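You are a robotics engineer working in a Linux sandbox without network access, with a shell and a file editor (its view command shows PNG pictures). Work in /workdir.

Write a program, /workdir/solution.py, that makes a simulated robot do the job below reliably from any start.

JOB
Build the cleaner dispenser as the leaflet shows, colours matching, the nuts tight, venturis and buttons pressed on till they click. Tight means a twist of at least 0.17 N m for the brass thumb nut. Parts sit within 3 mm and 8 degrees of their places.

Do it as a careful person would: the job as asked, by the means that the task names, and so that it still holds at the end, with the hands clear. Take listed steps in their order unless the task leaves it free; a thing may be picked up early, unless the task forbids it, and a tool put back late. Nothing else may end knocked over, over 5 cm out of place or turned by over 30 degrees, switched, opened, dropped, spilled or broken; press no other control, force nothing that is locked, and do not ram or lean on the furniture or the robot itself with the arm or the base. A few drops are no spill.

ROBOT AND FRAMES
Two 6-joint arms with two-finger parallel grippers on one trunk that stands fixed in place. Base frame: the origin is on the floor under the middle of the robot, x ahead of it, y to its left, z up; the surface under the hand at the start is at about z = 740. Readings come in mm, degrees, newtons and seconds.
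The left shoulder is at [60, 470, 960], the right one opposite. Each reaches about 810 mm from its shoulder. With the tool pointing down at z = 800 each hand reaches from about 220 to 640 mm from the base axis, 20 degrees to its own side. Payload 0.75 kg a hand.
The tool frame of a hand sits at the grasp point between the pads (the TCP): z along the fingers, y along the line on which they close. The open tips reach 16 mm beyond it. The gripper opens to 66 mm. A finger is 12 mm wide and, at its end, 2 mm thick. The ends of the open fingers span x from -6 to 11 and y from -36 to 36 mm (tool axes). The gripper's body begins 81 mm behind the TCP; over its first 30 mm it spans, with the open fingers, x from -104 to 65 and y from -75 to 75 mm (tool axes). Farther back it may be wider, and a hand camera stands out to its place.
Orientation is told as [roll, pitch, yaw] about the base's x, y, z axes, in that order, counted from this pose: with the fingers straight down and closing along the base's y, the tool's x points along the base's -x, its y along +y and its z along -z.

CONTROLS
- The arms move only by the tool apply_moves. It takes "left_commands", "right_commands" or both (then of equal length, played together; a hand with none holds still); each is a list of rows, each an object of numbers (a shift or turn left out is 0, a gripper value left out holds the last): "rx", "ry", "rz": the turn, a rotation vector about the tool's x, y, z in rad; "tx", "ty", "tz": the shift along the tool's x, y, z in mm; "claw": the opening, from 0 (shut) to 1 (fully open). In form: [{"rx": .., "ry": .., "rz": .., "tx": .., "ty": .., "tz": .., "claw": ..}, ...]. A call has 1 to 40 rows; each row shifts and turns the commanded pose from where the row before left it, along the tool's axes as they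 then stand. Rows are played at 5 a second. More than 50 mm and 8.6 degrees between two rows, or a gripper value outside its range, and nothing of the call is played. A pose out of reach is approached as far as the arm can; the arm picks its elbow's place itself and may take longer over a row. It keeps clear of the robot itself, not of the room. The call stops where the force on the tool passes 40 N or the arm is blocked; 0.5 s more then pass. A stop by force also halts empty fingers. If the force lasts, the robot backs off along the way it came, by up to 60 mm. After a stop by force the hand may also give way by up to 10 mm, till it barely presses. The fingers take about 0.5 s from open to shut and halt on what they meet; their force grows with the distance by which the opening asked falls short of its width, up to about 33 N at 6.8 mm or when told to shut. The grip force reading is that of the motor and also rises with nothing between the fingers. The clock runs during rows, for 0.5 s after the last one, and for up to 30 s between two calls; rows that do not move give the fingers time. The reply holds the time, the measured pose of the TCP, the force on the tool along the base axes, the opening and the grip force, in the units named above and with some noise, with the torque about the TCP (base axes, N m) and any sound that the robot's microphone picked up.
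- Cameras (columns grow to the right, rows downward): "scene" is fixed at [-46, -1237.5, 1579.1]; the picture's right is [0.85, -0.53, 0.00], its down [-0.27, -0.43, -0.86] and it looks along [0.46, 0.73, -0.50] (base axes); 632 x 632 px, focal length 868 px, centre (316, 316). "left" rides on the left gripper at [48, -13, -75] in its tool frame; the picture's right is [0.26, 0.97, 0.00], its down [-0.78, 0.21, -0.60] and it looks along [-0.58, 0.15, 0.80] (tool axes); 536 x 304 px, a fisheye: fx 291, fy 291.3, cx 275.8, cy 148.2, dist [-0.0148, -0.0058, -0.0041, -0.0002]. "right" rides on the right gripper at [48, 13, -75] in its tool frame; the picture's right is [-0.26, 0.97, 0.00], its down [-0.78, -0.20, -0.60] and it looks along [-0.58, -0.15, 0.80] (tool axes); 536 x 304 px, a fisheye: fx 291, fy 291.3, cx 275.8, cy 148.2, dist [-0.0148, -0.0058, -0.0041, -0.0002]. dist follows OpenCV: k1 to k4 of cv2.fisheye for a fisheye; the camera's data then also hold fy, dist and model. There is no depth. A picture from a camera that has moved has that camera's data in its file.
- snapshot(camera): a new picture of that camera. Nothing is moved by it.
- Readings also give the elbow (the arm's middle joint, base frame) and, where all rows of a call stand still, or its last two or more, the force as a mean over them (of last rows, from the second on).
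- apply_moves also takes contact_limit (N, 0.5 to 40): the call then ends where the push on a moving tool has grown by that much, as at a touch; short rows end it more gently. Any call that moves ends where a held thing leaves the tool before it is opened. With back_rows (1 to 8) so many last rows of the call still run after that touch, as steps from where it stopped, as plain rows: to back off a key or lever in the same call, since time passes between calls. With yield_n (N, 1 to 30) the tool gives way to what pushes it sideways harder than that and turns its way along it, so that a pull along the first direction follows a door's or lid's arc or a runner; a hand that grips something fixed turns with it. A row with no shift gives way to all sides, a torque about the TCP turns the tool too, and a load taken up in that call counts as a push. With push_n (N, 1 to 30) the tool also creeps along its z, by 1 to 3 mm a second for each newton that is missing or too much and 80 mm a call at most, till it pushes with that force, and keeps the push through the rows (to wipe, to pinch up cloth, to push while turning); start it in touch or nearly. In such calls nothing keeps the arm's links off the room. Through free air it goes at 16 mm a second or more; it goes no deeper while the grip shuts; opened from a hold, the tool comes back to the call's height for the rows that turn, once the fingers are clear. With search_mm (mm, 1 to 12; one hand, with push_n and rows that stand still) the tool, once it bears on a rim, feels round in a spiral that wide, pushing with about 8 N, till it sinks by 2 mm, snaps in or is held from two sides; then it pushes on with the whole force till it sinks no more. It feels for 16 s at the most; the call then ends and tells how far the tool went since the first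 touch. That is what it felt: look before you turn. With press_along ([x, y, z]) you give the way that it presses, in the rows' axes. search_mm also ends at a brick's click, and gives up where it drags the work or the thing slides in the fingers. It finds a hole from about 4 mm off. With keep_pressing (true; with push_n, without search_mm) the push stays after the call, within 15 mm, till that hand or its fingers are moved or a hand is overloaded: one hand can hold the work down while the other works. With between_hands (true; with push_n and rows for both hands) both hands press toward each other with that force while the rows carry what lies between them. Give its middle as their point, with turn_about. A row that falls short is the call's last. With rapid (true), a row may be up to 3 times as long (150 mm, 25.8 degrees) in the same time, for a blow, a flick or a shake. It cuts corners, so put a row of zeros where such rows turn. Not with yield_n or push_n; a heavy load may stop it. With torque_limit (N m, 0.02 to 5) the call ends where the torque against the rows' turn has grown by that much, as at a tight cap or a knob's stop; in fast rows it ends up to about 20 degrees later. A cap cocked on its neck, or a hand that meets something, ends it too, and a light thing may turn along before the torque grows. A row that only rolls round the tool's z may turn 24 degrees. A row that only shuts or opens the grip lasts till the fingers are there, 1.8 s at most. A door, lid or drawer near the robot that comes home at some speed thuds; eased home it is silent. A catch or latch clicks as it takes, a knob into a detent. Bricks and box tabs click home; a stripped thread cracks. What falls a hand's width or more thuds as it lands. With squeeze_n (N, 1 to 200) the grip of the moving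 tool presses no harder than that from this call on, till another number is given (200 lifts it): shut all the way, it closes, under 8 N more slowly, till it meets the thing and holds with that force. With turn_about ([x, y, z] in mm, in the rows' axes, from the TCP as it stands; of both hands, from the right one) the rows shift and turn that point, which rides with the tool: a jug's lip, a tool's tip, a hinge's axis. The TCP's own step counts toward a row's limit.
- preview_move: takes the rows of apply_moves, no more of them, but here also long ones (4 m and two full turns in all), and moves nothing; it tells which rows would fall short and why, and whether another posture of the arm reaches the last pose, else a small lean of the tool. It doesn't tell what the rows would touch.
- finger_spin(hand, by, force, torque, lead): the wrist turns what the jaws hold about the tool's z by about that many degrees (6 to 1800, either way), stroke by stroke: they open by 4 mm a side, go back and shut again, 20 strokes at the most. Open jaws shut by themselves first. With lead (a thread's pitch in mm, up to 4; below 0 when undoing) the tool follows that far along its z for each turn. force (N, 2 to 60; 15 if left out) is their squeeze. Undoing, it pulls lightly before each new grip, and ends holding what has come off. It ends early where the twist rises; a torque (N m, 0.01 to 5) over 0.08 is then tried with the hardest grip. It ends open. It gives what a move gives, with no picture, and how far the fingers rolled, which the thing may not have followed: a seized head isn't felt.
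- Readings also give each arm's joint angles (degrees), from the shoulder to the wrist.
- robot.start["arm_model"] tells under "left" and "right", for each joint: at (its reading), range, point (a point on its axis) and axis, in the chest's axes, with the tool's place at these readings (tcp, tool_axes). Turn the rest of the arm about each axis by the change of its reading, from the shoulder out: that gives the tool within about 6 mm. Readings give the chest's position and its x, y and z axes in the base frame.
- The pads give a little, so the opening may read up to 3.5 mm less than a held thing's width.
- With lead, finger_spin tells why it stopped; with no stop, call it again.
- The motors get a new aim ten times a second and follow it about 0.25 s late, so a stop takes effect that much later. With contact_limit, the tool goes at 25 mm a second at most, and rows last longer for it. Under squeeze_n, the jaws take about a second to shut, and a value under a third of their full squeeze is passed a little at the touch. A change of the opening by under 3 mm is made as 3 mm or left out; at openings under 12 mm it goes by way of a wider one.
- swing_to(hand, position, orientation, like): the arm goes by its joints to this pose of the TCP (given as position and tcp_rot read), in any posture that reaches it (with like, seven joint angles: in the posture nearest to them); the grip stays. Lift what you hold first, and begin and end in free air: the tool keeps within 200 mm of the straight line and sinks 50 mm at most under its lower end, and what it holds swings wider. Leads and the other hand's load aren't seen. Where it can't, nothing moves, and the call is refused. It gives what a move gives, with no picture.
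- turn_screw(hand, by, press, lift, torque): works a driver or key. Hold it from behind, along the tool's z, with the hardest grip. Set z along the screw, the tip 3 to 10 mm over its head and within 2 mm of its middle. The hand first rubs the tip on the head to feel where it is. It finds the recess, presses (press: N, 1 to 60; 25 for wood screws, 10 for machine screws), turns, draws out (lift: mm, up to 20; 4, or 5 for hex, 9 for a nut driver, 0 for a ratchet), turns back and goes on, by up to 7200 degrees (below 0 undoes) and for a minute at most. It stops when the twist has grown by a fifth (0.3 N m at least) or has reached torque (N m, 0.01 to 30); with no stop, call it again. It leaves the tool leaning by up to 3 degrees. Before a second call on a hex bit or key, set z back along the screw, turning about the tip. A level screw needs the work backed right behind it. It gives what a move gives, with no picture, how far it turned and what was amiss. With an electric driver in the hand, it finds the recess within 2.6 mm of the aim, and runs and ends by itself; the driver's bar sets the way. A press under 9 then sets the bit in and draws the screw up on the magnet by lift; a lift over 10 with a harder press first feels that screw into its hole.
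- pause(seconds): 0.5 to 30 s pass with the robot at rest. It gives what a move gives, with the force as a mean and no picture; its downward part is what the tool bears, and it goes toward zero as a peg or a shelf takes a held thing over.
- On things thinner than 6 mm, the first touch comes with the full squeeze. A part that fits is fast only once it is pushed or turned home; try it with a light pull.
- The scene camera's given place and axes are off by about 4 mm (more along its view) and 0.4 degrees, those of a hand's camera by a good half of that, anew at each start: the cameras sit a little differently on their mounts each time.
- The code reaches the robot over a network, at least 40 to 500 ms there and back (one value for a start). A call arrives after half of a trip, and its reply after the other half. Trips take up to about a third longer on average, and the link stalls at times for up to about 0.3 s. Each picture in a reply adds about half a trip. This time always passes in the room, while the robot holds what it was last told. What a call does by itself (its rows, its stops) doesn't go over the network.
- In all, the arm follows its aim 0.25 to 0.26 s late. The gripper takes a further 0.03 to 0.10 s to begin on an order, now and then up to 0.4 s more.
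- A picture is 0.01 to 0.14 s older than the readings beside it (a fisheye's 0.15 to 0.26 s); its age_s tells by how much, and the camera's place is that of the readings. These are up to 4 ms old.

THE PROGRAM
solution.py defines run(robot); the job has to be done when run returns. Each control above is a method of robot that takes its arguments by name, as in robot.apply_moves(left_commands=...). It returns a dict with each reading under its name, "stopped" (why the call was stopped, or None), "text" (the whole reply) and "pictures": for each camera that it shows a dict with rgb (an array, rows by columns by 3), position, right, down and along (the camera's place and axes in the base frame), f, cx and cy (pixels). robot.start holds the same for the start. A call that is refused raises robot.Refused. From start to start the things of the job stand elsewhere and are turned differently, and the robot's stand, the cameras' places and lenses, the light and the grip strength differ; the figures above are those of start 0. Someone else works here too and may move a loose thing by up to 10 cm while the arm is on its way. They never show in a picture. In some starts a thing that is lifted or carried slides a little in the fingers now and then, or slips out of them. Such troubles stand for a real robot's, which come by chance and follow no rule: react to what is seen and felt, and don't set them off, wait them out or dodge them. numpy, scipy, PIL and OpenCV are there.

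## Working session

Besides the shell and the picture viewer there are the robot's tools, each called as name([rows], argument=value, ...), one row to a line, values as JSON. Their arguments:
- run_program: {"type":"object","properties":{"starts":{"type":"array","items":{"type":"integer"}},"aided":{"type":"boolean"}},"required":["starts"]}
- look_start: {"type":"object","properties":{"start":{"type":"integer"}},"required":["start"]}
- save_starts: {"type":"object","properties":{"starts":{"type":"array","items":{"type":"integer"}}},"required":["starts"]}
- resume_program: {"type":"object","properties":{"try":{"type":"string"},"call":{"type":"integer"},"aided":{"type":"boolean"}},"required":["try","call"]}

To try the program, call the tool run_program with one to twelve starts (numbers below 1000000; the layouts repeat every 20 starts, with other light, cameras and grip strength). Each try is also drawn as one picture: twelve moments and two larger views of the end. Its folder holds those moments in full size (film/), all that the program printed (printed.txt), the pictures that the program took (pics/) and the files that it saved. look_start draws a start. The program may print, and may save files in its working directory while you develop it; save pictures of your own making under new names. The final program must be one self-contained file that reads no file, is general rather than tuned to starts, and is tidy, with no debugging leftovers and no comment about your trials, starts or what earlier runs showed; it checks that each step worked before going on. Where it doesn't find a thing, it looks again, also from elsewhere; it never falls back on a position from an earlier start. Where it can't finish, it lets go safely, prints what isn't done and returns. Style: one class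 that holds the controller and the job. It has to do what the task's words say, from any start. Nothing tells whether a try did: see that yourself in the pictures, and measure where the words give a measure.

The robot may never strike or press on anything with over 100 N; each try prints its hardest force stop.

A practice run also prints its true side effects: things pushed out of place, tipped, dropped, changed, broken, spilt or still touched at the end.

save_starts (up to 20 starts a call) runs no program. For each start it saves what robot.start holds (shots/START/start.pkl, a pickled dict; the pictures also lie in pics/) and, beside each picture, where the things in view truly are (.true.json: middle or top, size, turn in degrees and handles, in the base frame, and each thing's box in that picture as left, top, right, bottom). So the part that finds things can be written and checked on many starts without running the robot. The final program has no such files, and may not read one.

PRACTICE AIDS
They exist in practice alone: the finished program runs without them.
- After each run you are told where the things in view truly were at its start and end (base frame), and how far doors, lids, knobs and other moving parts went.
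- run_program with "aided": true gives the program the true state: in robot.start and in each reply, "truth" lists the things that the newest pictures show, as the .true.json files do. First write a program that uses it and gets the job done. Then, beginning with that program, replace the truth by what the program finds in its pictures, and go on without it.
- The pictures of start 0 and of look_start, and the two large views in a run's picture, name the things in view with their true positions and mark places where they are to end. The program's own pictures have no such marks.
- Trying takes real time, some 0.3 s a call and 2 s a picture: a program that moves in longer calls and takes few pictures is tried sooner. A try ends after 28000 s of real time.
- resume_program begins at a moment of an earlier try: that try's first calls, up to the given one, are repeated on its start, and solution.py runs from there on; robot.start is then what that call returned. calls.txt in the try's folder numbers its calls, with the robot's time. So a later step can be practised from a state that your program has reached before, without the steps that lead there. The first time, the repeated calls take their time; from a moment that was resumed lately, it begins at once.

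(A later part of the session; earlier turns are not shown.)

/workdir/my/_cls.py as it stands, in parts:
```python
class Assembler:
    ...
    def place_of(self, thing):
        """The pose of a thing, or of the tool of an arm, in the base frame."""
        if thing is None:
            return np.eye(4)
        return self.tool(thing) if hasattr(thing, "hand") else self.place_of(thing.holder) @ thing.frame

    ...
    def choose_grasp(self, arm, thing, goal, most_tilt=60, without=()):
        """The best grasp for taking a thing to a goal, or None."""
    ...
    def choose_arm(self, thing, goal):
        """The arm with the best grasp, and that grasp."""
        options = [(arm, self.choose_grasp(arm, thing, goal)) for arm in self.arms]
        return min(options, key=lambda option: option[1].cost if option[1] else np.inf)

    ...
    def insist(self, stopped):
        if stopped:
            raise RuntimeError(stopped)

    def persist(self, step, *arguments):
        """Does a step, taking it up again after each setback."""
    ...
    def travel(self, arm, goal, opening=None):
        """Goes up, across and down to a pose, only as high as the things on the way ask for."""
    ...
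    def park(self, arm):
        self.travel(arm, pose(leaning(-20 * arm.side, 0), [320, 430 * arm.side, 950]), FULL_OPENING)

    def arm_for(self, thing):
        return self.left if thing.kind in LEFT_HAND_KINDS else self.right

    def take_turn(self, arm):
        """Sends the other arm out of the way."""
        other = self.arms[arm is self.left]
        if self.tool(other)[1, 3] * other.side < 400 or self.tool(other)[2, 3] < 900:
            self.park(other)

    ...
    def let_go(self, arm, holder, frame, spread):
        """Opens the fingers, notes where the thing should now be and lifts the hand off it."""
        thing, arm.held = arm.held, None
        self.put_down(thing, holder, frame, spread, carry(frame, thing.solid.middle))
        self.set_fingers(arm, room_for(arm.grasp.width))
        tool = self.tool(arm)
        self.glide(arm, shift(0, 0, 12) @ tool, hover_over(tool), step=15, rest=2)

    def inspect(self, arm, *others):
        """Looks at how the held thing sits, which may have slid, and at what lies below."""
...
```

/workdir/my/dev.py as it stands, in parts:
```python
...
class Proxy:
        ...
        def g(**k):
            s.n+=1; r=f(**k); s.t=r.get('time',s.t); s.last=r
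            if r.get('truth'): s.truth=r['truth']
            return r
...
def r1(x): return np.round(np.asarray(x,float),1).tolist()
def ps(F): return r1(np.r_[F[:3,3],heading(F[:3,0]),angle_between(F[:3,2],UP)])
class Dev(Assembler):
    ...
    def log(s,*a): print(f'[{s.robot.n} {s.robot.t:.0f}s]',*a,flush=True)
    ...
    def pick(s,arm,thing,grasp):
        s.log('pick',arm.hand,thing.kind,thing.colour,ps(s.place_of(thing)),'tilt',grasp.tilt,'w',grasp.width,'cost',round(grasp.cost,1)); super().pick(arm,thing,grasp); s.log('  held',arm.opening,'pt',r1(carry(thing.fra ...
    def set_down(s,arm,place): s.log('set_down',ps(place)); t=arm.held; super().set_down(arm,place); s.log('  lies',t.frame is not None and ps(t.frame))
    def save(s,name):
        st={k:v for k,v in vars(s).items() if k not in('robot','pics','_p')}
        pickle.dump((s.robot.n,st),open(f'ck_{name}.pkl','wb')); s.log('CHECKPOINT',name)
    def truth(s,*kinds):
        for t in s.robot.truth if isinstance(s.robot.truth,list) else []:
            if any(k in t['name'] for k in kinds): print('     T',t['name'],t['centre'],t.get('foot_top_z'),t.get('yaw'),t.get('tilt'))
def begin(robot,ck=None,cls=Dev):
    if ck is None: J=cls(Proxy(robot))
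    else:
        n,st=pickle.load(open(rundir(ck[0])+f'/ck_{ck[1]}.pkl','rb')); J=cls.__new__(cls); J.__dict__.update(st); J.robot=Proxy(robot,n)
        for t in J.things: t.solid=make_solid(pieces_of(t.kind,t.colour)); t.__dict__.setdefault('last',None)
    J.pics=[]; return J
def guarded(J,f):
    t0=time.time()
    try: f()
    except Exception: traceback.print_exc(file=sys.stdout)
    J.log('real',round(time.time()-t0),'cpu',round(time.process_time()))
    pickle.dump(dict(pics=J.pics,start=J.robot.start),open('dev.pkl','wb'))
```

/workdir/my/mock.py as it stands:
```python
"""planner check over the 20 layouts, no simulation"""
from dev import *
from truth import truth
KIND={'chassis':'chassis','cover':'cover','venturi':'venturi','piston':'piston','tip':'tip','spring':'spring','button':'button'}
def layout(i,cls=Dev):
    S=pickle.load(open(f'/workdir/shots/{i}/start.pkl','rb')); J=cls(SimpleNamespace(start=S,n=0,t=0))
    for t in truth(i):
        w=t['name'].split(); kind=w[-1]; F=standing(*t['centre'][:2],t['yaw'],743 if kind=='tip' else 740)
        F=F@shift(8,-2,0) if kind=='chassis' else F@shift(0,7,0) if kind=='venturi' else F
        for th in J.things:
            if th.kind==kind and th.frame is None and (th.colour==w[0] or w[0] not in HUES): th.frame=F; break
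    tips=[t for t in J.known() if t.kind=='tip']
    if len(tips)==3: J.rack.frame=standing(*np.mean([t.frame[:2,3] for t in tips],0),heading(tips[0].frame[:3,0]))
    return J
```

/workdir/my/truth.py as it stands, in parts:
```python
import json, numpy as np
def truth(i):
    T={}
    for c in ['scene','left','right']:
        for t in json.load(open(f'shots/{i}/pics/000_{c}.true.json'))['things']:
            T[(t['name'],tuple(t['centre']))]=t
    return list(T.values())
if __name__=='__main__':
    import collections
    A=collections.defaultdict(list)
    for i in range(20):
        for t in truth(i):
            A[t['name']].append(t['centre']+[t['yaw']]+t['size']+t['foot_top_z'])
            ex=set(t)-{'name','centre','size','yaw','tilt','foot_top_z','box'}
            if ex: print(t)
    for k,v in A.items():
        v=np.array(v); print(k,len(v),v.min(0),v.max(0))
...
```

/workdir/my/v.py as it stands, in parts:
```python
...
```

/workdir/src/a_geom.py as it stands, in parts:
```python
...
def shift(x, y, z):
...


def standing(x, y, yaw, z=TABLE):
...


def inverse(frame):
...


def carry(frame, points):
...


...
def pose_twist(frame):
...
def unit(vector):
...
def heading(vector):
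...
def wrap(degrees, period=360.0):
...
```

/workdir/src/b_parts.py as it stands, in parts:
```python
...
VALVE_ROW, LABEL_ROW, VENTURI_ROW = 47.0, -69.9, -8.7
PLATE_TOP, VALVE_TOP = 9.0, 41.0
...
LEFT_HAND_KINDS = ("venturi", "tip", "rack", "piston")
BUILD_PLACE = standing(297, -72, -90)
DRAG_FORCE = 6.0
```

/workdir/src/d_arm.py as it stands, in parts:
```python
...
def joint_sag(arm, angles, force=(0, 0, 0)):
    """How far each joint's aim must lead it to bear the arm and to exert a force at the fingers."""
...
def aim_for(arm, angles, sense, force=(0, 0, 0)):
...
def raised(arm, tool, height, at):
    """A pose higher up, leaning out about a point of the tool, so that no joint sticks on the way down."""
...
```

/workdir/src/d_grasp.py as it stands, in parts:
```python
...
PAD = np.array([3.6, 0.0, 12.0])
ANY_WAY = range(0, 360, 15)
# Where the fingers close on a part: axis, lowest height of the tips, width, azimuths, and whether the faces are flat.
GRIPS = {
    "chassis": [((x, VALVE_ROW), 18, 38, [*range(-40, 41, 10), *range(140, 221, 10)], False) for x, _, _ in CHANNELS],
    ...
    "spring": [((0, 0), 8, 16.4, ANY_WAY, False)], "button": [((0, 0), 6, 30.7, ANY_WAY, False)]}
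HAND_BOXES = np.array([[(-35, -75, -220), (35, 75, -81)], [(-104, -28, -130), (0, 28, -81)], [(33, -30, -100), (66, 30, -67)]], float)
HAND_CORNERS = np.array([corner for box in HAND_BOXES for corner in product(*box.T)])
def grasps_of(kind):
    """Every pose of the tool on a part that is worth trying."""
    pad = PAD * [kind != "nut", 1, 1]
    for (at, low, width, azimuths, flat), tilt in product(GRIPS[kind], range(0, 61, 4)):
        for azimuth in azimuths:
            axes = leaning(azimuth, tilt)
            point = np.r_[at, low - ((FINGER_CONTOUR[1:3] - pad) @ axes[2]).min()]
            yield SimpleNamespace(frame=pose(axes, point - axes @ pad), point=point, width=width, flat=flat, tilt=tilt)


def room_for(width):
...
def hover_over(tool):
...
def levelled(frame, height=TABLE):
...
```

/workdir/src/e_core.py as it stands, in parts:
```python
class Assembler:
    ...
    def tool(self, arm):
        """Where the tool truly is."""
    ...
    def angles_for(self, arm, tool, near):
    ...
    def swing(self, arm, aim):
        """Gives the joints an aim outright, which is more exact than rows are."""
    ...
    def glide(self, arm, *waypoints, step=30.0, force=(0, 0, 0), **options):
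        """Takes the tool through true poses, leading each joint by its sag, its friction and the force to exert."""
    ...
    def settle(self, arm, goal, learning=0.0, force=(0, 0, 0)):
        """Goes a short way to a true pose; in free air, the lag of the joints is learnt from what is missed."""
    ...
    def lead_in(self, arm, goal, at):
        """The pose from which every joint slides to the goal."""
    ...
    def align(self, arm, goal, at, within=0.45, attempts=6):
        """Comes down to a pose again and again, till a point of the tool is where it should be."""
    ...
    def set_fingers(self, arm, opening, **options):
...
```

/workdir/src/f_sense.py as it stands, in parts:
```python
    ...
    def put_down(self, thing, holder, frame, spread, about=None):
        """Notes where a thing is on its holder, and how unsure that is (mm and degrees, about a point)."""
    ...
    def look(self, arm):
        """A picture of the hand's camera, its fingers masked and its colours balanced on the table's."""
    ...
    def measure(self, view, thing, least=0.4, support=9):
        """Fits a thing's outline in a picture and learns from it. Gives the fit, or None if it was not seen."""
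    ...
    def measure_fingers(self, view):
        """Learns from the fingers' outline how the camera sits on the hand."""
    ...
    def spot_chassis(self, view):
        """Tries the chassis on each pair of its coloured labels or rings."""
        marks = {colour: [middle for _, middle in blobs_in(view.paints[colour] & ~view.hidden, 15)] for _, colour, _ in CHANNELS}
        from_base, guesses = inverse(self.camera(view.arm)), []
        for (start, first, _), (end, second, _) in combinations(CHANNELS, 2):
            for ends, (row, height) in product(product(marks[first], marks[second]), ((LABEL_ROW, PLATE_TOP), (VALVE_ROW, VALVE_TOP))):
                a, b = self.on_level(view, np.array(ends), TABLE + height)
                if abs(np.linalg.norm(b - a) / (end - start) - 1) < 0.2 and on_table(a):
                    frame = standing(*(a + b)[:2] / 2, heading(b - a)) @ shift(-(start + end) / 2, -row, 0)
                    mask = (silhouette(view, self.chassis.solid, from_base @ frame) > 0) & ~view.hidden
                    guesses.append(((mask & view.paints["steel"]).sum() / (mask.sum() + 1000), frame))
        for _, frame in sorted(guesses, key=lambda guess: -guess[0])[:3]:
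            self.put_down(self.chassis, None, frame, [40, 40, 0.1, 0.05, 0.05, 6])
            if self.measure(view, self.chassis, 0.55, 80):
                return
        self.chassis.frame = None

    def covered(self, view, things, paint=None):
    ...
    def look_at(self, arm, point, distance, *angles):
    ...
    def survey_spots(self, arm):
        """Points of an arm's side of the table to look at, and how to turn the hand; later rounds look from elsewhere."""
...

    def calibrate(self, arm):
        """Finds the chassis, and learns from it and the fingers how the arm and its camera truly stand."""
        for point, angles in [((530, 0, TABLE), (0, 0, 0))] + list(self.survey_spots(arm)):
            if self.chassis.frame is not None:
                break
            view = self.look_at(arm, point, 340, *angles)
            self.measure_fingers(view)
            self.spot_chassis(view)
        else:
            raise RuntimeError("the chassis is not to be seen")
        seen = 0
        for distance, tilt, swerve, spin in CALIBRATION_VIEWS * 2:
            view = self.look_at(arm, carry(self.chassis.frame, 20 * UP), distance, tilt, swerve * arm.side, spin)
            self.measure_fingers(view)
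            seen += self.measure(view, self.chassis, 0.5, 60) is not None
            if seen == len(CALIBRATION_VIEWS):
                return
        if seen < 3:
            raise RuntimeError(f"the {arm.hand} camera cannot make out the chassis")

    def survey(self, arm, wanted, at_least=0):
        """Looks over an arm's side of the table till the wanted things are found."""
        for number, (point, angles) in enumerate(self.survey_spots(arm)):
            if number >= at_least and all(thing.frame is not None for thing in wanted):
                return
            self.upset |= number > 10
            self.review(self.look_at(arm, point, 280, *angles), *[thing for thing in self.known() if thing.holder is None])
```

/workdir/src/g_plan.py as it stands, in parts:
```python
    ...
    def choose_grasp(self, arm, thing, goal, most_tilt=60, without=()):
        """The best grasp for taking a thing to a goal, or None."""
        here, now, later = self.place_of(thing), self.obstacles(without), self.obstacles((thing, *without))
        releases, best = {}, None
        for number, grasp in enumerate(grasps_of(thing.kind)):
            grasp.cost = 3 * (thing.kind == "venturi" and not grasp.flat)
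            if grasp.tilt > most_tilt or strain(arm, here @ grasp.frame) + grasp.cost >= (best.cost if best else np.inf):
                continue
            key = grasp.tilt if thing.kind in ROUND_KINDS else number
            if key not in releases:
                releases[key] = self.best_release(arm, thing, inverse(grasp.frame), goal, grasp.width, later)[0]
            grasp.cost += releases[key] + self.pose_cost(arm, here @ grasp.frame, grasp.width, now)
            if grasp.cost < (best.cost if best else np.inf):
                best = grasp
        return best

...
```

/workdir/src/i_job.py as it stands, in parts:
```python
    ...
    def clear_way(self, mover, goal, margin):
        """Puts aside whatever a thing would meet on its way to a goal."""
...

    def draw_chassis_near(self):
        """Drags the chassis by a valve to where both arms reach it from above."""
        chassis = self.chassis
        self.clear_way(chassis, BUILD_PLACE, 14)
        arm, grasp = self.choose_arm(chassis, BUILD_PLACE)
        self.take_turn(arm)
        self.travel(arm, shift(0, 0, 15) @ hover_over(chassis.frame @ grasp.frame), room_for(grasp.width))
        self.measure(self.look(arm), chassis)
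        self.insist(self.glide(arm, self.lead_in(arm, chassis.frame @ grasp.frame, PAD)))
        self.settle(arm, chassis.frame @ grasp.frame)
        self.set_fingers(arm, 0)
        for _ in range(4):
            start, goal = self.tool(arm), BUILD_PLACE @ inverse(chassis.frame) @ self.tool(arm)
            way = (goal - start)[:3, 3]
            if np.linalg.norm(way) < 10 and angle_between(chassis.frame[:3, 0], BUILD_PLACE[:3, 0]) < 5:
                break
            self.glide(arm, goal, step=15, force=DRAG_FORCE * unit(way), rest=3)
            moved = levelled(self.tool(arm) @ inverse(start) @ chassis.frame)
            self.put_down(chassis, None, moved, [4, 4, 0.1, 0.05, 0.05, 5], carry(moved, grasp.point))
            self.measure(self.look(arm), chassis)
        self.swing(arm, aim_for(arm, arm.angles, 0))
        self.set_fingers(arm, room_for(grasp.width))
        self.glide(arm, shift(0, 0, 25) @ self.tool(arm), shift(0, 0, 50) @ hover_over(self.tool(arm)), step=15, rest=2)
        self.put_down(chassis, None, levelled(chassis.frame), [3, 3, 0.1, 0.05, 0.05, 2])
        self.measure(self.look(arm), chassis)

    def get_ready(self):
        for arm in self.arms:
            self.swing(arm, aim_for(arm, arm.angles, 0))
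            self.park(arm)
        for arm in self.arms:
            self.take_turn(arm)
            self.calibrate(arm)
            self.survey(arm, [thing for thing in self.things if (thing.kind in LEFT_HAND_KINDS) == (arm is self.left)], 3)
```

View /workdir/my/a.png

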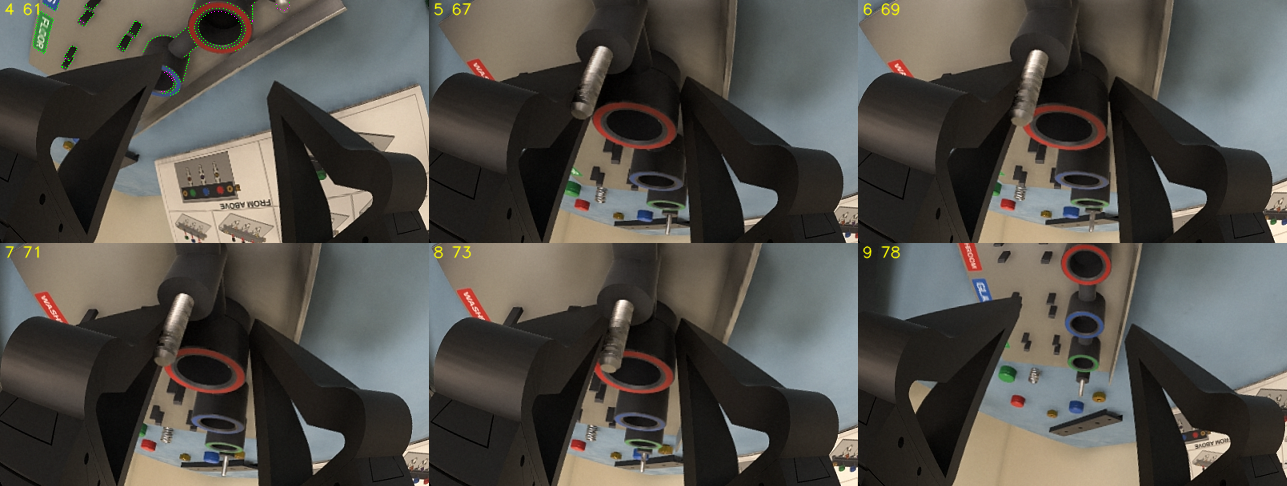

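```bash
cd /workdir; python3 - <<'E'
import sys; sys.path.insert(0,'/workdir/my')
from mock import *
import v
for low,az in ((18,[*range(-40, 41, 10), *range(140, 221, 10)]),(24,[*range(-50, 51, 10), *range(130, 231, 10)]),(28,range(0,360,10))):
  GRIPS['chassis']=[((0, VALVE_ROW), low, 38, az, False)]
  for i in range(20):
    J=layout(i); a,g=J.choose_arm(J.chassis,BUILD_PLACE); print(i,a.hand[0],g and (g.tilt,round(g.cost)),end='; ')
  print()
E
```

```text
0 r (24, 6); 1 l (36, 13); 2 r (36, 13); 3 l (44, 23); 4 r (28, 8); 5 r (40, 17); 6 r (28, 8); 7 r (20, 4); 8 r (32, 10); 9 r (28, 9); 10 r (28, 8); 11 r (32, 10); 12 r (20, 4); 13 r (28, 8); 14 r (36, 14); 15 r (32, 10); 16 r (20, 4); 17 r (12, 2); 18 r (24, 5); 19 r (28, 8); 
0 r (24, 6); 1 l (36, 12); 2 r (32, 10); 3 r (40, 16); 4 r (28, 7); 5 r (36, 13); 6 r (28, 7); 7 r (20, 4); 8 r (32, 9); 9 r (28, 7); 10 r (28, 7); 11 r (32, 9); 12 r (20, 4); 13 r (28, 8); 14 r (36, 12); 15 r (32, 9); 16 r (20, 4); 17 r (12, 2); 18 r (24, 5); 19 r (28, 8); 
0 r (24, 6); 1 l (36, 12); 2 r (32, 10); 3 r (36, 13); 4 r (28, 7); 5 r (36, 12); 6 r (28, 7); 7 r (20, 4); 8 r (32, 9); 9 r (24, 6); 10 r (28, 7); 11 r (32, 9); 12 r (20, 4); 13 r (28, 8); 14 r (32, 10); 15 r (32, 9); 16 r (20, 4); 17 r (12, 2); 18 r (24, 5); 19 r (28, 8); 
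```

```bash
cd /workdir; python3 - <<'E'
s=open('src/d_grasp.py').read()
a=s.index('GRIPS = {'); b=s.index('HAND_BOXES')
s=s[:a]+'''ENDWAYS = [*range(-40, 41, 10), *range(140, 221, 10)]
# Where the fingers close on a part: axis, lowest height of the tips, width, azimuths, whether the faces are flat, and a cost.
GRIPS = {
    "chassis": [((x, VALVE_ROW), 20, 38, ENDWAYS, False, abs(x) / 2) for x, _, _ in CHANNELS],
    "venturi": [((0, 0), 6, 20, (90, 270), True, 0), ((0, 0), 21.5, 17, ANY_WAY, False, 3)],
    "tip": [((0, 0), 13.3, 15, ANY_WAY, False, 0)], "piston": [((0, 0), 36, 9.6, ANY_WAY, False, 0)],
    "cover": [((0, 0), 2.5, 52, (0, 180), True, 0)], "nut": [((0, 0), 4, 24, ANY_WAY, False, 0)],
    "spring": [((0, 0), 8, 16.4, ANY_WAY, False, 0)], "button": [((0, 0), 6, 30.7, ANY_WAY, False, 0)]}
'''+s[b:]
s=s.replace('''# Where the fingers close on a part: axis, lowest height of the tips, width, azimuths, and whether the faces are flat.
''','')
s=s.replace("azimuths, flat), tilt in","azimuths, flat, cost), tilt in").replace("flat=flat, tilt=tilt)","flat=flat, tilt=tilt, cost=cost)")
open('src/d_grasp.py','w').write(s)
s=open('src/g_plan.py').read()
s=s.replace('''            grasp.cost = 3 * (thing.kind == "venturi" and not grasp.flat)
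''','')
open('src/g_plan.py','w').write(s)
s=open('src/f_sense.py').read()
s=s.replace('''        for _, frame in sorted(guesses, key=lambda guess: -guess[0])[:3]:
            self.put_down(self.chassis, None, frame, [40, 40, 0.1, 0.05, 0.05, 6])
            if self.measure(view, self.chassis, 0.55, 80):
                return
        self.chassis.frame = None
''','''        before = self.chassis.frame, self.doubt.copy()
        for _, frame in sorted(guesses, key=lambda guess: -guess[0])[:3]:
            self.put_down(self.chassis, None, frame, [15, 15, 0.1, 0.05, 0.05, 5])
            if self.measure(view, self.chassis, 0.55, 80):
                return True
        self.chassis.frame, self.doubt = before
        return False

    def find_chassis(self, arm):
        """Finds the chassis afresh, looking first where it last was."""
        near = (530, 0, TABLE) if self.chassis.frame is None else carry(self.chassis.frame, [0, -20, 0])
        for point, angles in [(near, (0, 0, 0)), (near, (10, 30, 0)), (near, (10, -30, 0))] + list(self.survey_spots(arm)):
            view = self.look_at(arm, point, 320, *angles)
            self.measure_fingers(view)
            if self.spot_chassis(view):
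                return
        raise RuntimeError("the chassis is not to be seen")
''')
a=s.index('    def calibrate('); b=s.index('    def survey(self')
s=s[:a]+'''    def calibrate(self, arm, views):
        """Learns from the chassis and the fingers how an arm and its camera truly stand."""
        self.take_turn(arm)
        for distance, tilt, swerve, spin in views:
            view = self.look_at(arm, carry(self.chassis.frame, 20 * UP), distance, tilt, swerve * arm.side, spin)
            self.measure_fingers(view)
            if not self.measure(view, self.chassis, 0.5, 60) and not self.spot_chassis(view):
                self.find_chassis(arm)

'''+s[b:]
open('src/f_sense.py','w').write(s)
s=open('src/i_job.py').read()
a=s.index('    def draw_chassis_near(')
s=s[:a]+'''    def draw_chassis_near(self):
        """Drags the chassis by a valve to where both arms reach it from above."""
        chassis = self.chassis
        for _ in range(5):
            miss = inverse(BUILD_PLACE) @ chassis.frame
            if np.linalg.norm(miss[:2, 3]) < 16 and abs(heading(miss[:3, 0])) < 7:
                return
            self.clear_way(chassis, BUILD_PLACE, 14)
            arm, grasp = self.choose_arm(chassis, BUILD_PLACE)
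            self.take_turn(arm)
            self.travel(arm, shift(0, 0, 15) @ hover_over(chassis.frame @ grasp.frame), room_for(grasp.width))
            if self.measure(self.look(arm), chassis):
                self.drag_chassis(arm, grasp)
            self.find_chassis(arm)
        raise RuntimeError("the chassis does not come to its place")

    def drag_chassis(self, arm, grasp):
        """Pulls the chassis to its place by the middle valve, or a short way toward it by another."""
        self.insist(self.glide(arm, self.lead_in(arm, self.chassis.frame @ grasp.frame, PAD)))
        self.settle(arm, self.chassis.frame @ grasp.frame)
        self.set_fingers(arm, 0)
        grip, goal = inverse(self.chassis.frame) @ self.tool(arm), BUILD_PLACE
        if grasp.point[0]:
            goal = shift(*60 * unit((goal - self.chassis.frame)[:3, 3])) @ self.chassis.frame
        for _ in range(3):
            way = (goal @ grip - self.tool(arm))[:3, 3] * [1, 1, 0]
            if np.linalg.norm(way) < 6 or self.glide(arm, goal @ grip, step=15, force=DRAG_FORCE * unit(way), rest=3):
                break
        self.chassis.frame = levelled(self.tool(arm) @ inverse(grip))
        self.swing(arm, aim_for(arm, arm.angles, 0))
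        self.set_fingers(arm, room_for(grasp.width))

    def get_ready(self):
        for arm in self.arms:
            self.swing(arm, aim_for(arm, arm.angles, 0))
            self.park(arm)
        self.find_chassis(self.left)
        for arm in self.arms:
            self.calibrate(arm, CALIBRATION_VIEWS)
            self.survey(arm, [thing for thing in self.things if self.arm_for(thing) is arm], 3)
'''
open('src/i_job.py','w').write(s)
s=open('my/dev.py').read()
s=s.replace("    def set_down(","""    def drag_chassis(s,arm,g):
        s.log('drag',arm.hand,g.tilt,g.point[0],ps(s.chassis.frame)); super().drag_chassis(arm,g); s.log('  dragged',ps(s.chassis.frame))
    def find_chassis(s,arm): super().find_chassis(arm); s.log('  found',ps(s.chassis.frame))
    def set_down(""")
open('my/dev.py','w').write(s)
E
cat > solution.py <<'E'
import sys; sys.path.insert(0,'/workdir/my')
from dev import *
def run(robot):
    J=begin(robot,(19,'ready'))
    def f():
        J.persist(J.draw_chassis_near)
        for a in J.arms[::-1]: J.calibrate(a,CALIBRATION_VIEWS[1:3])
        J.save('drawn'); print(ps(J.chassis.frame))
    guarded(J,f)
E
```

```text
(no output)
```

resume_program(try="019_start4", call=41, aided=true)

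```text
start 4: the program ran to its end; ended at 204 s after 50 calls; force stops 0; side effects: none; picture: runs/021_start4/film.png
truly, at the start (base frame, mm): dispenser chassis middle [520.0, -13.0, 771.0], turned -81.0 degrees; red piston middle [558.0, 241.0, 770.0], turned 121.0 degrees; yellow metering tip middle [705.0, 256.0, 758.0], turned 99.0 degrees; return spring middle [463.0, -244.0, 751.0], turned 70.0 degrees; blue piston middle [611.0, 349.0, 770.0], turned 93.0 degrees; purple metering tip middle [693.0, 335.0, 758.0], turned 99.0 degrees; return spring middle [376.0, -225.0, 751.0], turned 54.0 degrees; green piston middle [618.0, 216.0, 770.0], turned 65.0 degrees; orange metering tip middle [699.0, 296.0, 758.0], turned 99.0 degrees; return spring middle [384.0, -339.0, 751.0], turned 129.0 degrees; valve cover middle [693.0, -371.0, 747.0], turned -82.0 degrees; venturi middle [359.0, 134.0, 756.0], turned -51.0 degrees; red push button middle [510.0, -384.0, 749.0], turned 101.0 degrees; venturi middle [462.0, 236.0, 756.0], turned -111.0 degrees; blue push button middle [597.0, -285.0, 749.0], turned 76.0 degrees; venturi middle [503.0, 306.0, 756.0], turned -84.0 degrees
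truly, at the end (base frame, mm): dispenser chassis middle [293.0, -60.0, 771.0], turned -84.0 degrees; red piston middle [558.0, 241.0, 770.0], turned 121.0 degrees; yellow metering tip middle [705.0, 256.0, 758.0], turned 99.0 degrees; return spring middle [463.0, -244.0, 751.0], turned 70.0 degrees; blue piston middle [611.0, 349.0, 770.0], turned 93.0 degrees; purple metering tip middle [693.0, 335.0, 758.0], turned 99.0 degrees; return spring middle [362.0, -269.0, 751.0], turned 54.0 degrees; green piston middle [618.0, 216.0, 770.0], turned 65.0 degrees; orange metering tip middle [699.0, 296.0, 758.0], turned 99.0 degrees; return spring middle [384.0, -339.0, 751.0], turned 129.0 degrees; valve cover middle [693.0, -371.0, 747.0], turned -82.0 degrees; venturi middle [359.0, 134.0, 756.0], turned -51.0 degrees; red push button middle [510.0, -384.0, 749.0], turned 101.0 degrees; blue push button middle [597.0, -285.0, 749.0], turned 76.0 degrees; green push button middle [433.0, -287.0, 749.0], turned 84.0 degrees; brass thumb nut middle [585.0, -210.0, 747.0], turned 92.0 degrees
[41 0s] pick right spring wire [379.7, -227.3, 740.0, 0.0, 0.0] tilt 0 w 16.4 cost 0.0
[47 110s]   held 15.7 pt [4.9, 0.0, 12.0]
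[47 110s] set_down [365.0, -270.0, 740.0, 0.0, 0.0]
[55 122s]   lies [366.8, -270.8, 740.0, -0.1, 0.0]
[55 122s] pick right button green [423.9, -223.2, 740.0, -0.0, 0.0] tilt 0 w 30.7 cost 0.0
setback: the button is not where it was
[60 135s] drag right 28 0.0 [523.5, -23.4, 740.0, -81.0, 0.0]
[65 147s] apply_moves | stopped in row 17 (right hand): the held thing left the tool; the commanded pose is now the measured one | stopped in row 17 (right hand): the held thing left the tool; the commanded pose is now the measured one
[68 152s]   dragged [284.7, -62.0, 740.0, -87.7, 0.0]
[70 156s]   found [356.1, -56.9, 740.0, -82.0, 0.0]
[72 161s] drag right 0 0.0 [356.2, -57.0, 740.0, -82.0, 0.0]
[80 175s]   dragged [290.5, -71.1, 740.0, -90.7, 0.0]
[82 179s]   found [296.1, -70.5, 740.0, -84.2, 0.0]
[91 203s] CHECKPOINT drawn
[295.8, -70.5, 740.0, -84.2, 0.0]
[91 203s] real 85 cpu 6
```

```bash
cd /workdir
python3 - <<'E'
s=open('src/i_job.py').read()
s=s.replace('''            miss = inverse(BUILD_PLACE) @ chassis.frame
            if np.linalg.norm(miss[:2, 3]) < 16 and abs(heading(miss[:3, 0])) < 7:
                return
            self.clear_way(chassis, BUILD_PLACE, 14)
            arm, grasp = self.choose_arm(chassis, BUILD_PLACE)
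''','''            askew = wrap(heading(chassis.frame[:3, 0]) + 90)
            goal = standing(BUILD_PLACE[0] + min(abs(askew), 25) / 3, BUILD_PLACE[1], np.clip(askew, -10, 10) - 90)
            if np.linalg.norm((goal - chassis.frame)[:2, 3]) < 13 and abs(askew) < 25:
                return
            self.clear_way(chassis, goal, 16)
            arm, grasp = self.choose_arm(chassis, goal)
''').replace("self.drag_chassis(arm, grasp)","self.drag_chassis(arm, grasp, goal)").replace("def drag_chassis(self, arm, grasp):","def drag_chassis(self, arm, grasp, goal):").replace("grip, goal = inverse(self.chassis.frame) @ self.tool(arm), BUILD_PLACE","grip = inverse(self.chassis.frame) @ self.tool(arm)")
open('src/i_job.py','w').write(s)
s=open('src/b_parts.py').read()
s=s.replace("BUILD_PLACE = standing(297, -72, -90)","BUILD_PLACE = (295, -80)")
open('src/b_parts.py','w').write(s)
s=open('my/dev.py').read()
s=s.replace("def drag_chassis(s,arm,g):","def drag_chassis(s,arm,g,goal):").replace("drag_chassis(arm,g)","drag_chassis(arm,g,goal)")
open('my/dev.py','w').write(s)
E
cat > solution.py <<'E'
import sys; sys.path.insert(0,'/workdir/my')
from dev import *
def run(robot):
    J=begin(robot,(21,'drawn')); J.verbose=2
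    def f():
        arm=J.left; J.take_turn(arm)
        for x in (-68,0,68):
            seat=shift(x,VENTURI_ROW,PLATE_TOP); holder=J.chassis; entry=15
            opts=[(t,J.choose_grasp(arm,t,J.chassis.frame@seat)) for t in J.things if t.kind=='venturi' and t.holder is None]
            t,g=min(opts,key=lambda o:o[1].cost if o[1] else 1e9)
            J.pick(arm,t,g); J.save(f'v{x}')
            at=t.frame[:3,3]
            goal=lambda h:raised(arm,J.place_of(holder)@shift(0,0,entry)@seat@inverse(t.frame),h-entry,t.frame[:3,3])
            rel=lambda:r1(np.r_[(inverse(J.place_of(holder)@seat)@J.place_of(t))[:3,3],np.degrees(pose_twist(inverse(J.place_of(holder)@seat)@J.place_of(t))[3:])])
            J.travel(arm,goal(entry+14)); J.inspect(arm,holder); J.log('hover',rel())
            J.align(arm,goal(entry+3),t.frame[:3,3]); J.log('aligned',rel()); J.inspect(arm,holder); J.log('seen',rel())
            if np.linalg.norm(rel()[:2])>.6: J.align(arm,goal(entry+3),t.frame[:3,3]); J.log('aligned',rel())
            J.settle(arm,goal(entry-6)); J.log('in',rel(),J.robot.last['left_contact_force'])
            G=J.place_of(holder)@seat@inverse(t.frame)
            J.glide(arm,G,step=10,rest=3); J.log('down',rel(),J.robot.last['left_contact_force']); J.inspect(arm,holder); J.log('seen',rel())
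            J.heard=''
            for F in (5,10,15,20,25,30):
                J.settle(arm,G,force=(0,0,-F)); J.log('F',F,rel(),J.robot.last['left_contact_force'])
                if 'click' in J.heard: break
            J.settle(arm,J.tool(arm)); J.inspect(arm,holder); J.log('seen',rel())
            J.let_go(arm,holder,inverse(J.place_of(holder))@J.place_of(t),[1,1,1,2,2,2]); v=J.look(arm); J.measure(v,holder); J.measure(v,t); J.log('end',rel()); J.truth('venturi','chassis')
        J.save('venturis')
    guarded(J,f)
E
```

```text
(no output)
```

resume_program(try="021_start4", call=91, aided=true)

```text
start 4: the program ran to its end; ended at 435 s after 153 calls; force stops 1, the hardest at 40 N; side effects: none; picture: runs/022_start4/film.png
truly, at the start (base frame, mm): dispenser chassis middle [520.0, -13.0, 771.0], turned -81.0 degrees; red piston middle [558.0, 241.0, 770.0], turned 121.0 degrees; yellow metering tip middle [705.0, 256.0, 758.0], turned 99.0 degrees; return spring middle [463.0, -244.0, 751.0], turned 70.0 degrees; blue piston middle [611.0, 349.0, 770.0], turned 93.0 degrees; purple metering tip middle [693.0, 335.0, 758.0], turned 99.0 degrees; return spring middle [376.0, -225.0, 751.0], turned 54.0 degrees; green piston middle [618.0, 216.0, 770.0], turned 65.0 degrees; orange metering tip middle [699.0, 296.0, 758.0], turned 99.0 degrees; return spring middle [384.0, -339.0, 751.0], turned 129.0 degrees; valve cover middle [693.0, -371.0, 747.0], turned -82.0 degrees; venturi middle [359.0, 134.0, 756.0], turned -51.0 degrees; red push button middle [510.0, -384.0, 749.0], turned 101.0 degrees; venturi middle [462.0, 236.0, 756.0], turned -111.0 degrees; blue push button middle [597.0, -285.0, 749.0], turned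 76.0 degrees; venturi middle [503.0, 306.0, 756.0], turned -84.0 degrees
truly, at the end (base frame, mm): dispenser chassis middle [293.0, -60.0, 771.0], turned -84.0 degrees; red piston middle [558.0, 241.0, 770.0], turned 121.0 degrees; yellow metering tip middle [705.0, 256.0, 758.0], turned 99.0 degrees; return spring middle [463.0, -244.0, 751.0], turned 70.0 degrees; blue piston middle [611.0, 349.0, 770.0], turned 93.0 degrees; purple metering tip middle [693.0, 335.0, 758.0], turned 99.0 degrees; return spring middle [362.0, -269.0, 751.0], turned 54.0 degrees; green piston middle [618.0, 216.0, 770.0], turned 65.0 degrees; orange metering tip middle [699.0, 296.0, 758.0], turned 99.0 degrees; return spring middle [384.0, -339.0, 751.0], turned 129.0 degrees; valve cover middle [693.0, -371.0, 747.0], turned -82.0 degrees; venturi middle [283.0, -137.0, 764.0], turned -84.0 degrees; red push button middle [510.0, -384.0, 749.0], turned 101.0 degrees; venturi middle [269.0, -2.0, 764.0], turned -84.0 degrees; blue push button middle [597.0, -285.0, 749.0], turned 76.0 degrees; venturi middle [276.0, -65.0, 768.0], turned -102.0 degrees
0]
[195 361s] end [2.7, 2.3, 13.1, 9.9, -2.2, -0.6]
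     T dispenser chassis [293.0, -60.0, 771.0] [740.0, 803.0] -84.0 0
     T venturi [359.0, 134.0, 756.0] [740.0, 772.0] -51.0 0
     T venturi [269.0, -2.0, 764.0] [748.0, 780.0] -84.0 0
     T venturi [275.0, -66.0, 768.0] [741.0, 795.0] -97.0 48
[195 361s] pick left venturi white [368.9, 135.5, 740.0, -50.6, 0.0] tilt 20 w 17 cost 10.0
[197 367s]   see 12 venturi white (0.71, 121, 0.5) d(tool) [-0.5, -0.0, 0.3]
[201 374s]   held 15.8 pt [2.9, 0.0, 10.5]
[201 374s] CHECKPOINT v68
[203 379s]   see 13 chassis steel (0.66, 264, 0.3) d(tool) [0.2, -0.1, -0.2]
[203 379s]   see 13 venturi white (0.56, 82, 3.1) d(tool) [1.4, 0.1, 0.4]
[203 379s] hover [-1.6, -2.9, 28.5, -0.0, 1.1, 7.7]
[221 405s] aligned [-0.0, -0.5, 17.2, -0.1, -0.3, 0.1]
[222 405s]   see 14 chassis steel (0.65, 240, 0.2) d(tool) [-0.1, 0.0, 0.1]
[222 405s]   see 14 venturi white (0.51, 75, 1.1) d(tool) [0.1, 0.0, -0.2]
[222 405s] seen [-0.3, -0.4, 17.4, 0.2, -0.4, 0.4]
[224 408s] in [1.3, -0.7, 10.2, -0.2, 0.4, -0.2] [-4.6, 9.5, 0.1]
[225 410s] down [2.4, 0.1, 8.0, 0.0, -0.5, -0.1] [0.8, -2.5, 8.9]
[226 410s]   see 15 chassis steel (0.6, 219, 0.2) d(tool) [-0.0, 0.1, 0.1]
[226 410s]   see 15 venturi white (0.49, 70, 3.3) d(tool) [-0.1, -0.0, 0.0]
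[226 410s] seen [2.5, -0.0, 8.1, -0.3, -0.7, -0.2]
[228 414s] F 5 [2.5, 0.1, 8.0, -0.3, -0.8, -0.2] [1.5, -1.3, 16.4]
[230 416s] F 10 [-2.1, 0.1, -0.5, -0.1, 0.6, -0.4] [-1.1, 3.3, 13.6]
[232 418s] F 15 [-2.3, 0.2, -0.4, 0.1, 0.2, -0.5] [4.5, -12.7, 9.6]
[234 421s] F 20 [-2.3, 0.1, -0.6, 0.0, 0.6, -0.5] [-1.0, 0.2, 19.1]
[236 423s] F 25 [-2.5, 0.2, -0.7, 0.1, 0.7, -0.6] [4.1, -12.8, 19.7]
[237 424s] swing_to | None | heard: snap
[238 426s] F 30 [-2.7, 0.2, -0.9, 0.3, 0.6, -0.7] [8.7, -24.6, 19.6]
[241 428s]   see 16 chassis steel (0.59, 223, 1.2) d(tool) [0.2, 0.2, -0.0]
[241 428s]   see 16 venturi white (0.44, 61, 3.0) d(tool) [-0.1, -0.0, 0.0]
[241 428s] seen [-2.1, 0.0, -1.0, 0.3, 0.6, -0.6]
[244 434s]   see 17 chassis steel (0.71, 246, 1.9) d(tool) [0.3, 0.0, 0.1]
[244 434s]   see 17 venturi white (0.81, 104, 5.0) d(tool) [-2.0, -0.4, 0.8]
[244 434s] end [0.3, -0.3, -1.1, -0.1, -0.4, -0.3]
     T dispenser chassis [293.0, -60.0, 771.0] [740.0, 803.0] -84.0 0
     T venturi [283.0, -137.0, 764.0] [748.0, 780.0] -84.0 0
     T venturi [269.0, -2.0, 764.0] [748.0, 780.0] -84.0 0
     T venturi [276.0, -65.0, 768.0] [740.0, 795.0] -102.0 53
[244 434s] CHECKPOINT venturis
[244 434s] real 222 cpu 10
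```

```bash
cd /workdir; head -72 runs/022*/printed.txt | grep -v "  T " | cut -c1-170;  python3 my/view.py 22 "[1,2,3,4,5,7,8,9,10,11,13,14,15,16,17]" 5 1.15 crop
```

```text
[91 0s] pick left venturi white [473.1, 231.8, 740.0, -110.9, 0.0] tilt 0 w 20 cost 2.0
[93 210s]   see 0 venturi white (0.73, 106, 0.2) d(tool) [-0.2, 0.4, 0.1]
[97 218s]   held 18.8 pt [6.7, 0.0, 14.0]
[97 218s] CHECKPOINT v-68
[99 223s]   see 1 chassis steel (0.73, 217, 0.5) d(tool) [0.1, -0.0, 0.2]
[99 223s]   see 1 venturi white (0.71, 95, 0.5) d(tool) [0.3, -0.0, -0.1]
[99 223s] hover [0.8, -0.3, 30.8, 1.4, -1.8, -0.2]
[117 248s] aligned [1.8, 4.7, 26.6, 0.6, -1.0, 0.5]
[118 248s]   see 2 chassis steel (0.73, 229, 0.3) d(tool) [-0.0, -0.0, 0.1]
[118 248s]   see 2 venturi white (0.65, 94, 7.2) d(tool) [0.1, -0.0, 0.1]
[118 248s] seen [1.8, 4.9, 26.7, 1.3, -1.1, 0.6]
[136 273s] aligned [-0.2, -2.0, 11.8, -0.0, -0.1, -0.2]
[138 276s] in [0.2, -1.5, 8.7, -0.3, 0.8, -0.4] [-4.2, 9.0, 5.2]
[139 278s] down [1.1, -1.4, 8.0, -0.0, -0.4, -0.3] [-1.3, 1.6, 18.3]
[140 278s]   see 3 chassis steel (0.68, 239, 0.9) d(tool) [0.1, -0.3, 0.1]
[140 278s]   see 3 venturi white None d(tool) [0.0, 0.0, 0.0]
[140 278s]   see 3 venturi white (0.73, 93, 0.2) d(tool) [0.1, 0.1, 1.2]
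[140 278s] seen [0.6, 1.0, 8.1, 9.0, 0.1, -0.4]
[142 282s] F 5 [0.7, 1.2, 7.7, 8.9, 0.1, -0.2] [-6.5, 13.9, 20.7]
[144 284s] F 10 [0.6, 1.4, 7.3, 8.9, 0.4, -0.2] [-6.6, 13.5, 24.9]
[146 286s] F 15 [0.3, 1.4, 6.2, 8.9, 0.3, -0.2] [-1.7, 4.2, 29.7]
[148 289s] F 20 [0.3, 1.7, 3.7, 8.9, 0.4, -0.1] [-4.2, 10.2, 27.9]
[149 290s] swing_to | None | heard: snap
[150 291s] F 25 [-0.5, 2.2, -3.2, 8.8, 0.5, -0.1] [1.8, 0.0, 26.5]
[152 294s] F 30 [-0.5, 2.1, -3.2, 8.8, 0.4, -0.1] [2.9, -3.9, 18.8]
[155 296s]   see 4 chassis steel (0.62, 223, 2.2) d(tool) [-0.0, 0.2, -0.1]
[155 296s]   see 4 venturi white (0.43, 51, 6.7) d(tool) [-0.2, 0.0, -0.1]
[155 296s] seen [-0.3, 2.2, -3.2, 8.8, 0.3, -0.3]
[158 301s]   see 5 chassis steel (0.72, 270, 0.3) d(tool) [-0.1, -0.1, 0.1]
[158 301s]   see 5 venturi white (0.71, 83, 1.3) d(tool) [-0.8, 0.0, -1.2]
[158 301s] end [-0.3, 1.0, -3.1, 1.1, 0.1, -0.2]
[158 301s] pick left venturi white [514.3, 305.0, 740.0, -83.7, 0.0] tilt 4 w 20 cost 2.7
[160 309s]   see 6 venturi white (0.72, 124, 0.3) d(tool) [-0.4, 0.3, -0.1]
[164 316s]   held 18.8 pt [1.3, 0.0, 8.2]
[164 316s] CHECKPOINT v0
[166 322s]   see 7 chassis steel (0.74, 224, 0.7) d(tool) [0.3, 0.1, 0.2]
[166 322s]   see 7 venturi white (0.64, 88, 0.7) d(tool) [0.3, 0.0, -0.5]
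[166 322s] hover [-0.1, -4.7, 29.7, 1.1, -1.7, -0.6]
[172 331s] aligned [-0.4, 0.1, 18.6, 0.1, -0.4, -0.2]
[173 331s]   see 8 chassis steel (0.68, 222, 0.4) d(tool) [-0.1, -0.1, 0.1]
[173 331s]   see 8 venturi white (0.64, 85, 0.3) d(tool) [0.0, 0.0, -0.0]
[173 331s] seen [-0.5, 0.0, 18.7, 0.2, -0.4, -0.2]
[175 334s] in [1.9, 1.0, 15.7, 0.2, 0.4, -0.0] [-4.8, 12.1, 6.8]
[176 337s] down [3.1, 1.5, 15.2, 0.4, -0.6, -0.2] [-2.3, 4.0, 14.9]
[177 337s]   see 9 chassis steel (0.69, 252, 0.9) d(tool) [-0.1, 0.1, -0.1]
[177 337s]   see 9 venturi white (0.66, 94, 4.6) d(tool) [0.1, -0.0, -0.1]
[177 337s] seen [3.2, 1.4, 15.1, 0.8, -0.6, -0.1]
[179 340s] F 5 [3.7, 0.6, 12.1, 0.6, -1.0, -0.0] [-0.1, -1.7, 19.4]
[181 343s] F 10 [3.6, 0.6, 12.1, 0.6, -0.8, -0.0] [-3.5, 11.9, 22.3]
[183 345s] F 15 [3.6, 0.7, 12.1, 0.4, -0.9, 0.1] [0.7, -1.3, 28.3]
[185 348s] F 20 [3.5, 0.6, 12.0, -0.0, -1.1, 0.2] [-0.8, 4.4, 32.1]
[187 350s] F 25 [3.1, 0.7, 11.2, -0.2, -1.2, 0.4] [-2.2, 10.3, 35.8]
[188 351s] swing_to | stopped (left hand): the force on the tool passed its limit at 40 N (the readings are from after the stop); the commanded pose is now the measured o
[189 353s] F 30 [2.9, 0.4, 11.0, -0.3, -0.9, 0.5] [2.1, -8.1, 1.1]
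[192 355s]   see 10 chassis steel (0.67, 253, 1.3) d(tool) [0.2, 0.0, -0.0]
[192 355s]   see 10 venturi white None d(tool) [0.0, 0.0, 0.0]
[192 355s]   see 10 venturi white (0.64, 104, 0.5) d(tool) [1.2, 0.4, -0.0]
[192 355s] seen [2.7, 2.3, 13.1, 9.9, -2.2, -0.6]
[195 361s]   see 11 chassis steel (0.7, 255, 0.7) d(tool) [-0.0, 0.1, 0.1]
[195 361s]   see 11 venturi white None d(tool) [0.0, 0.0, 0.0]
[195 361s] end [2.7, 2.3, 13.1, 9.9, -2.2, -0.6]
[195 361s] pick left venturi white [368.9, 135.5, 740.0, -50.6, 0.0] tilt 20 w 17 cost 10.0
[197 367s]   see 12 venturi white (0.71, 121, 0.5) d(tool) [-0.5, -0.0, 0.3]
[201 374s]   held 15.8 pt [2.9, 0.0, 10.5]
```

View /workdir/my/a.png

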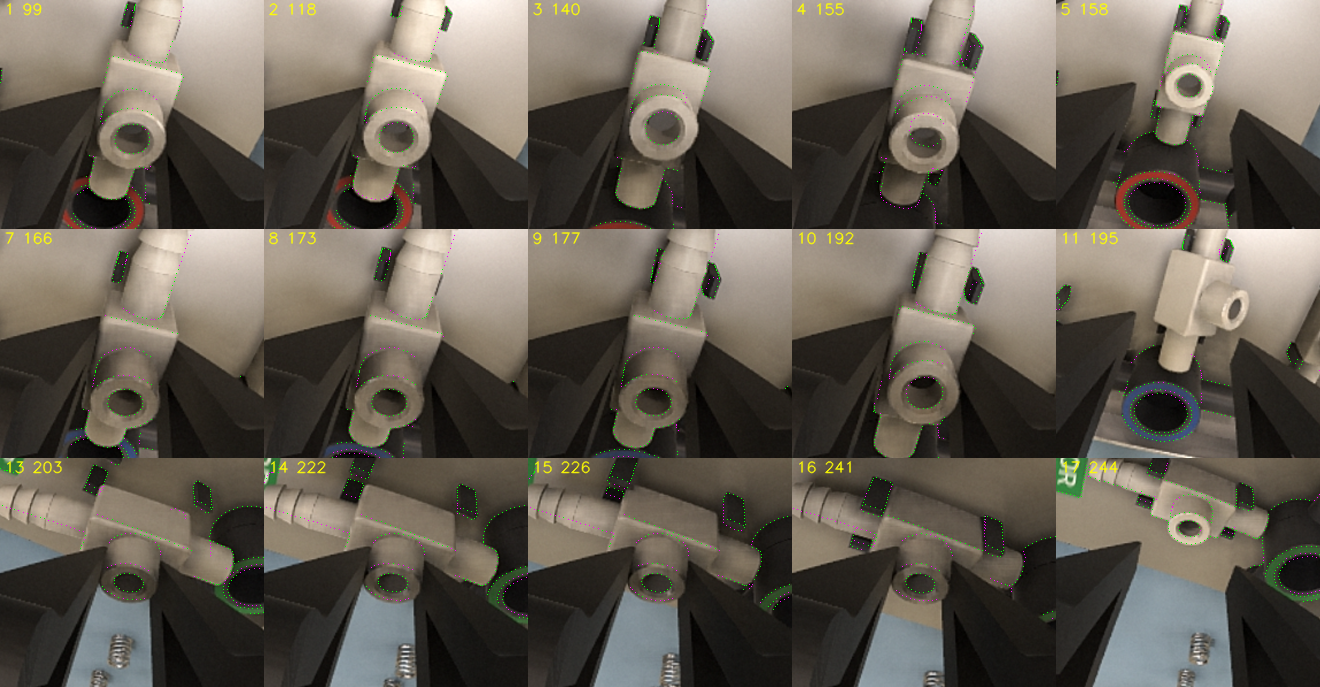

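```bash
cd /workdir; cat > solution.py <<'E'
import sys; sys.path.insert(0,'/workdir/my')
from dev import *
class D2(Dev):
    def settle(s,arm,goal,learning=0.0,force=(0,0,0)):
        a0=arm.angles; want=s.angles_for(arm,goal,a0); lag=arm.lag.copy(); r=super().settle(arm,goal,learning,force)
        d=lambda x:np.degrees(x).round(2)
        print('trav',d(want-a0),'aim',d(arm.aim-want),'miss',d(arm.angles-want),'mm',r1(-s.miss(arm,goal,PAD)))
        return r
def run(robot):
    J=begin(robot,(22,'v-68'),D2)
    def f():
        arm=J.left; t=arm.held; holder=J.chassis; entry=15
        for x in (-68,0):
            seat=shift(x,VENTURI_ROW,PLATE_TOP)
            goal=lambda h:raised(arm,J.place_of(holder)@shift(0,0,entry)@seat@inverse(t.frame),h-entry,t.frame[:3,3])
            J.travel(arm,goal(entry+24)); print(np.degrees(arm.angles),np.degrees(arm.lag),np.degrees(arm.friction),np.degrees(joint_sag(arm,arm.angles)))
            J.align(arm,goal(entry+13),t.frame[:3,3],0.01,9)
    guarded(J,f)
E
```

```text
(no output)
```

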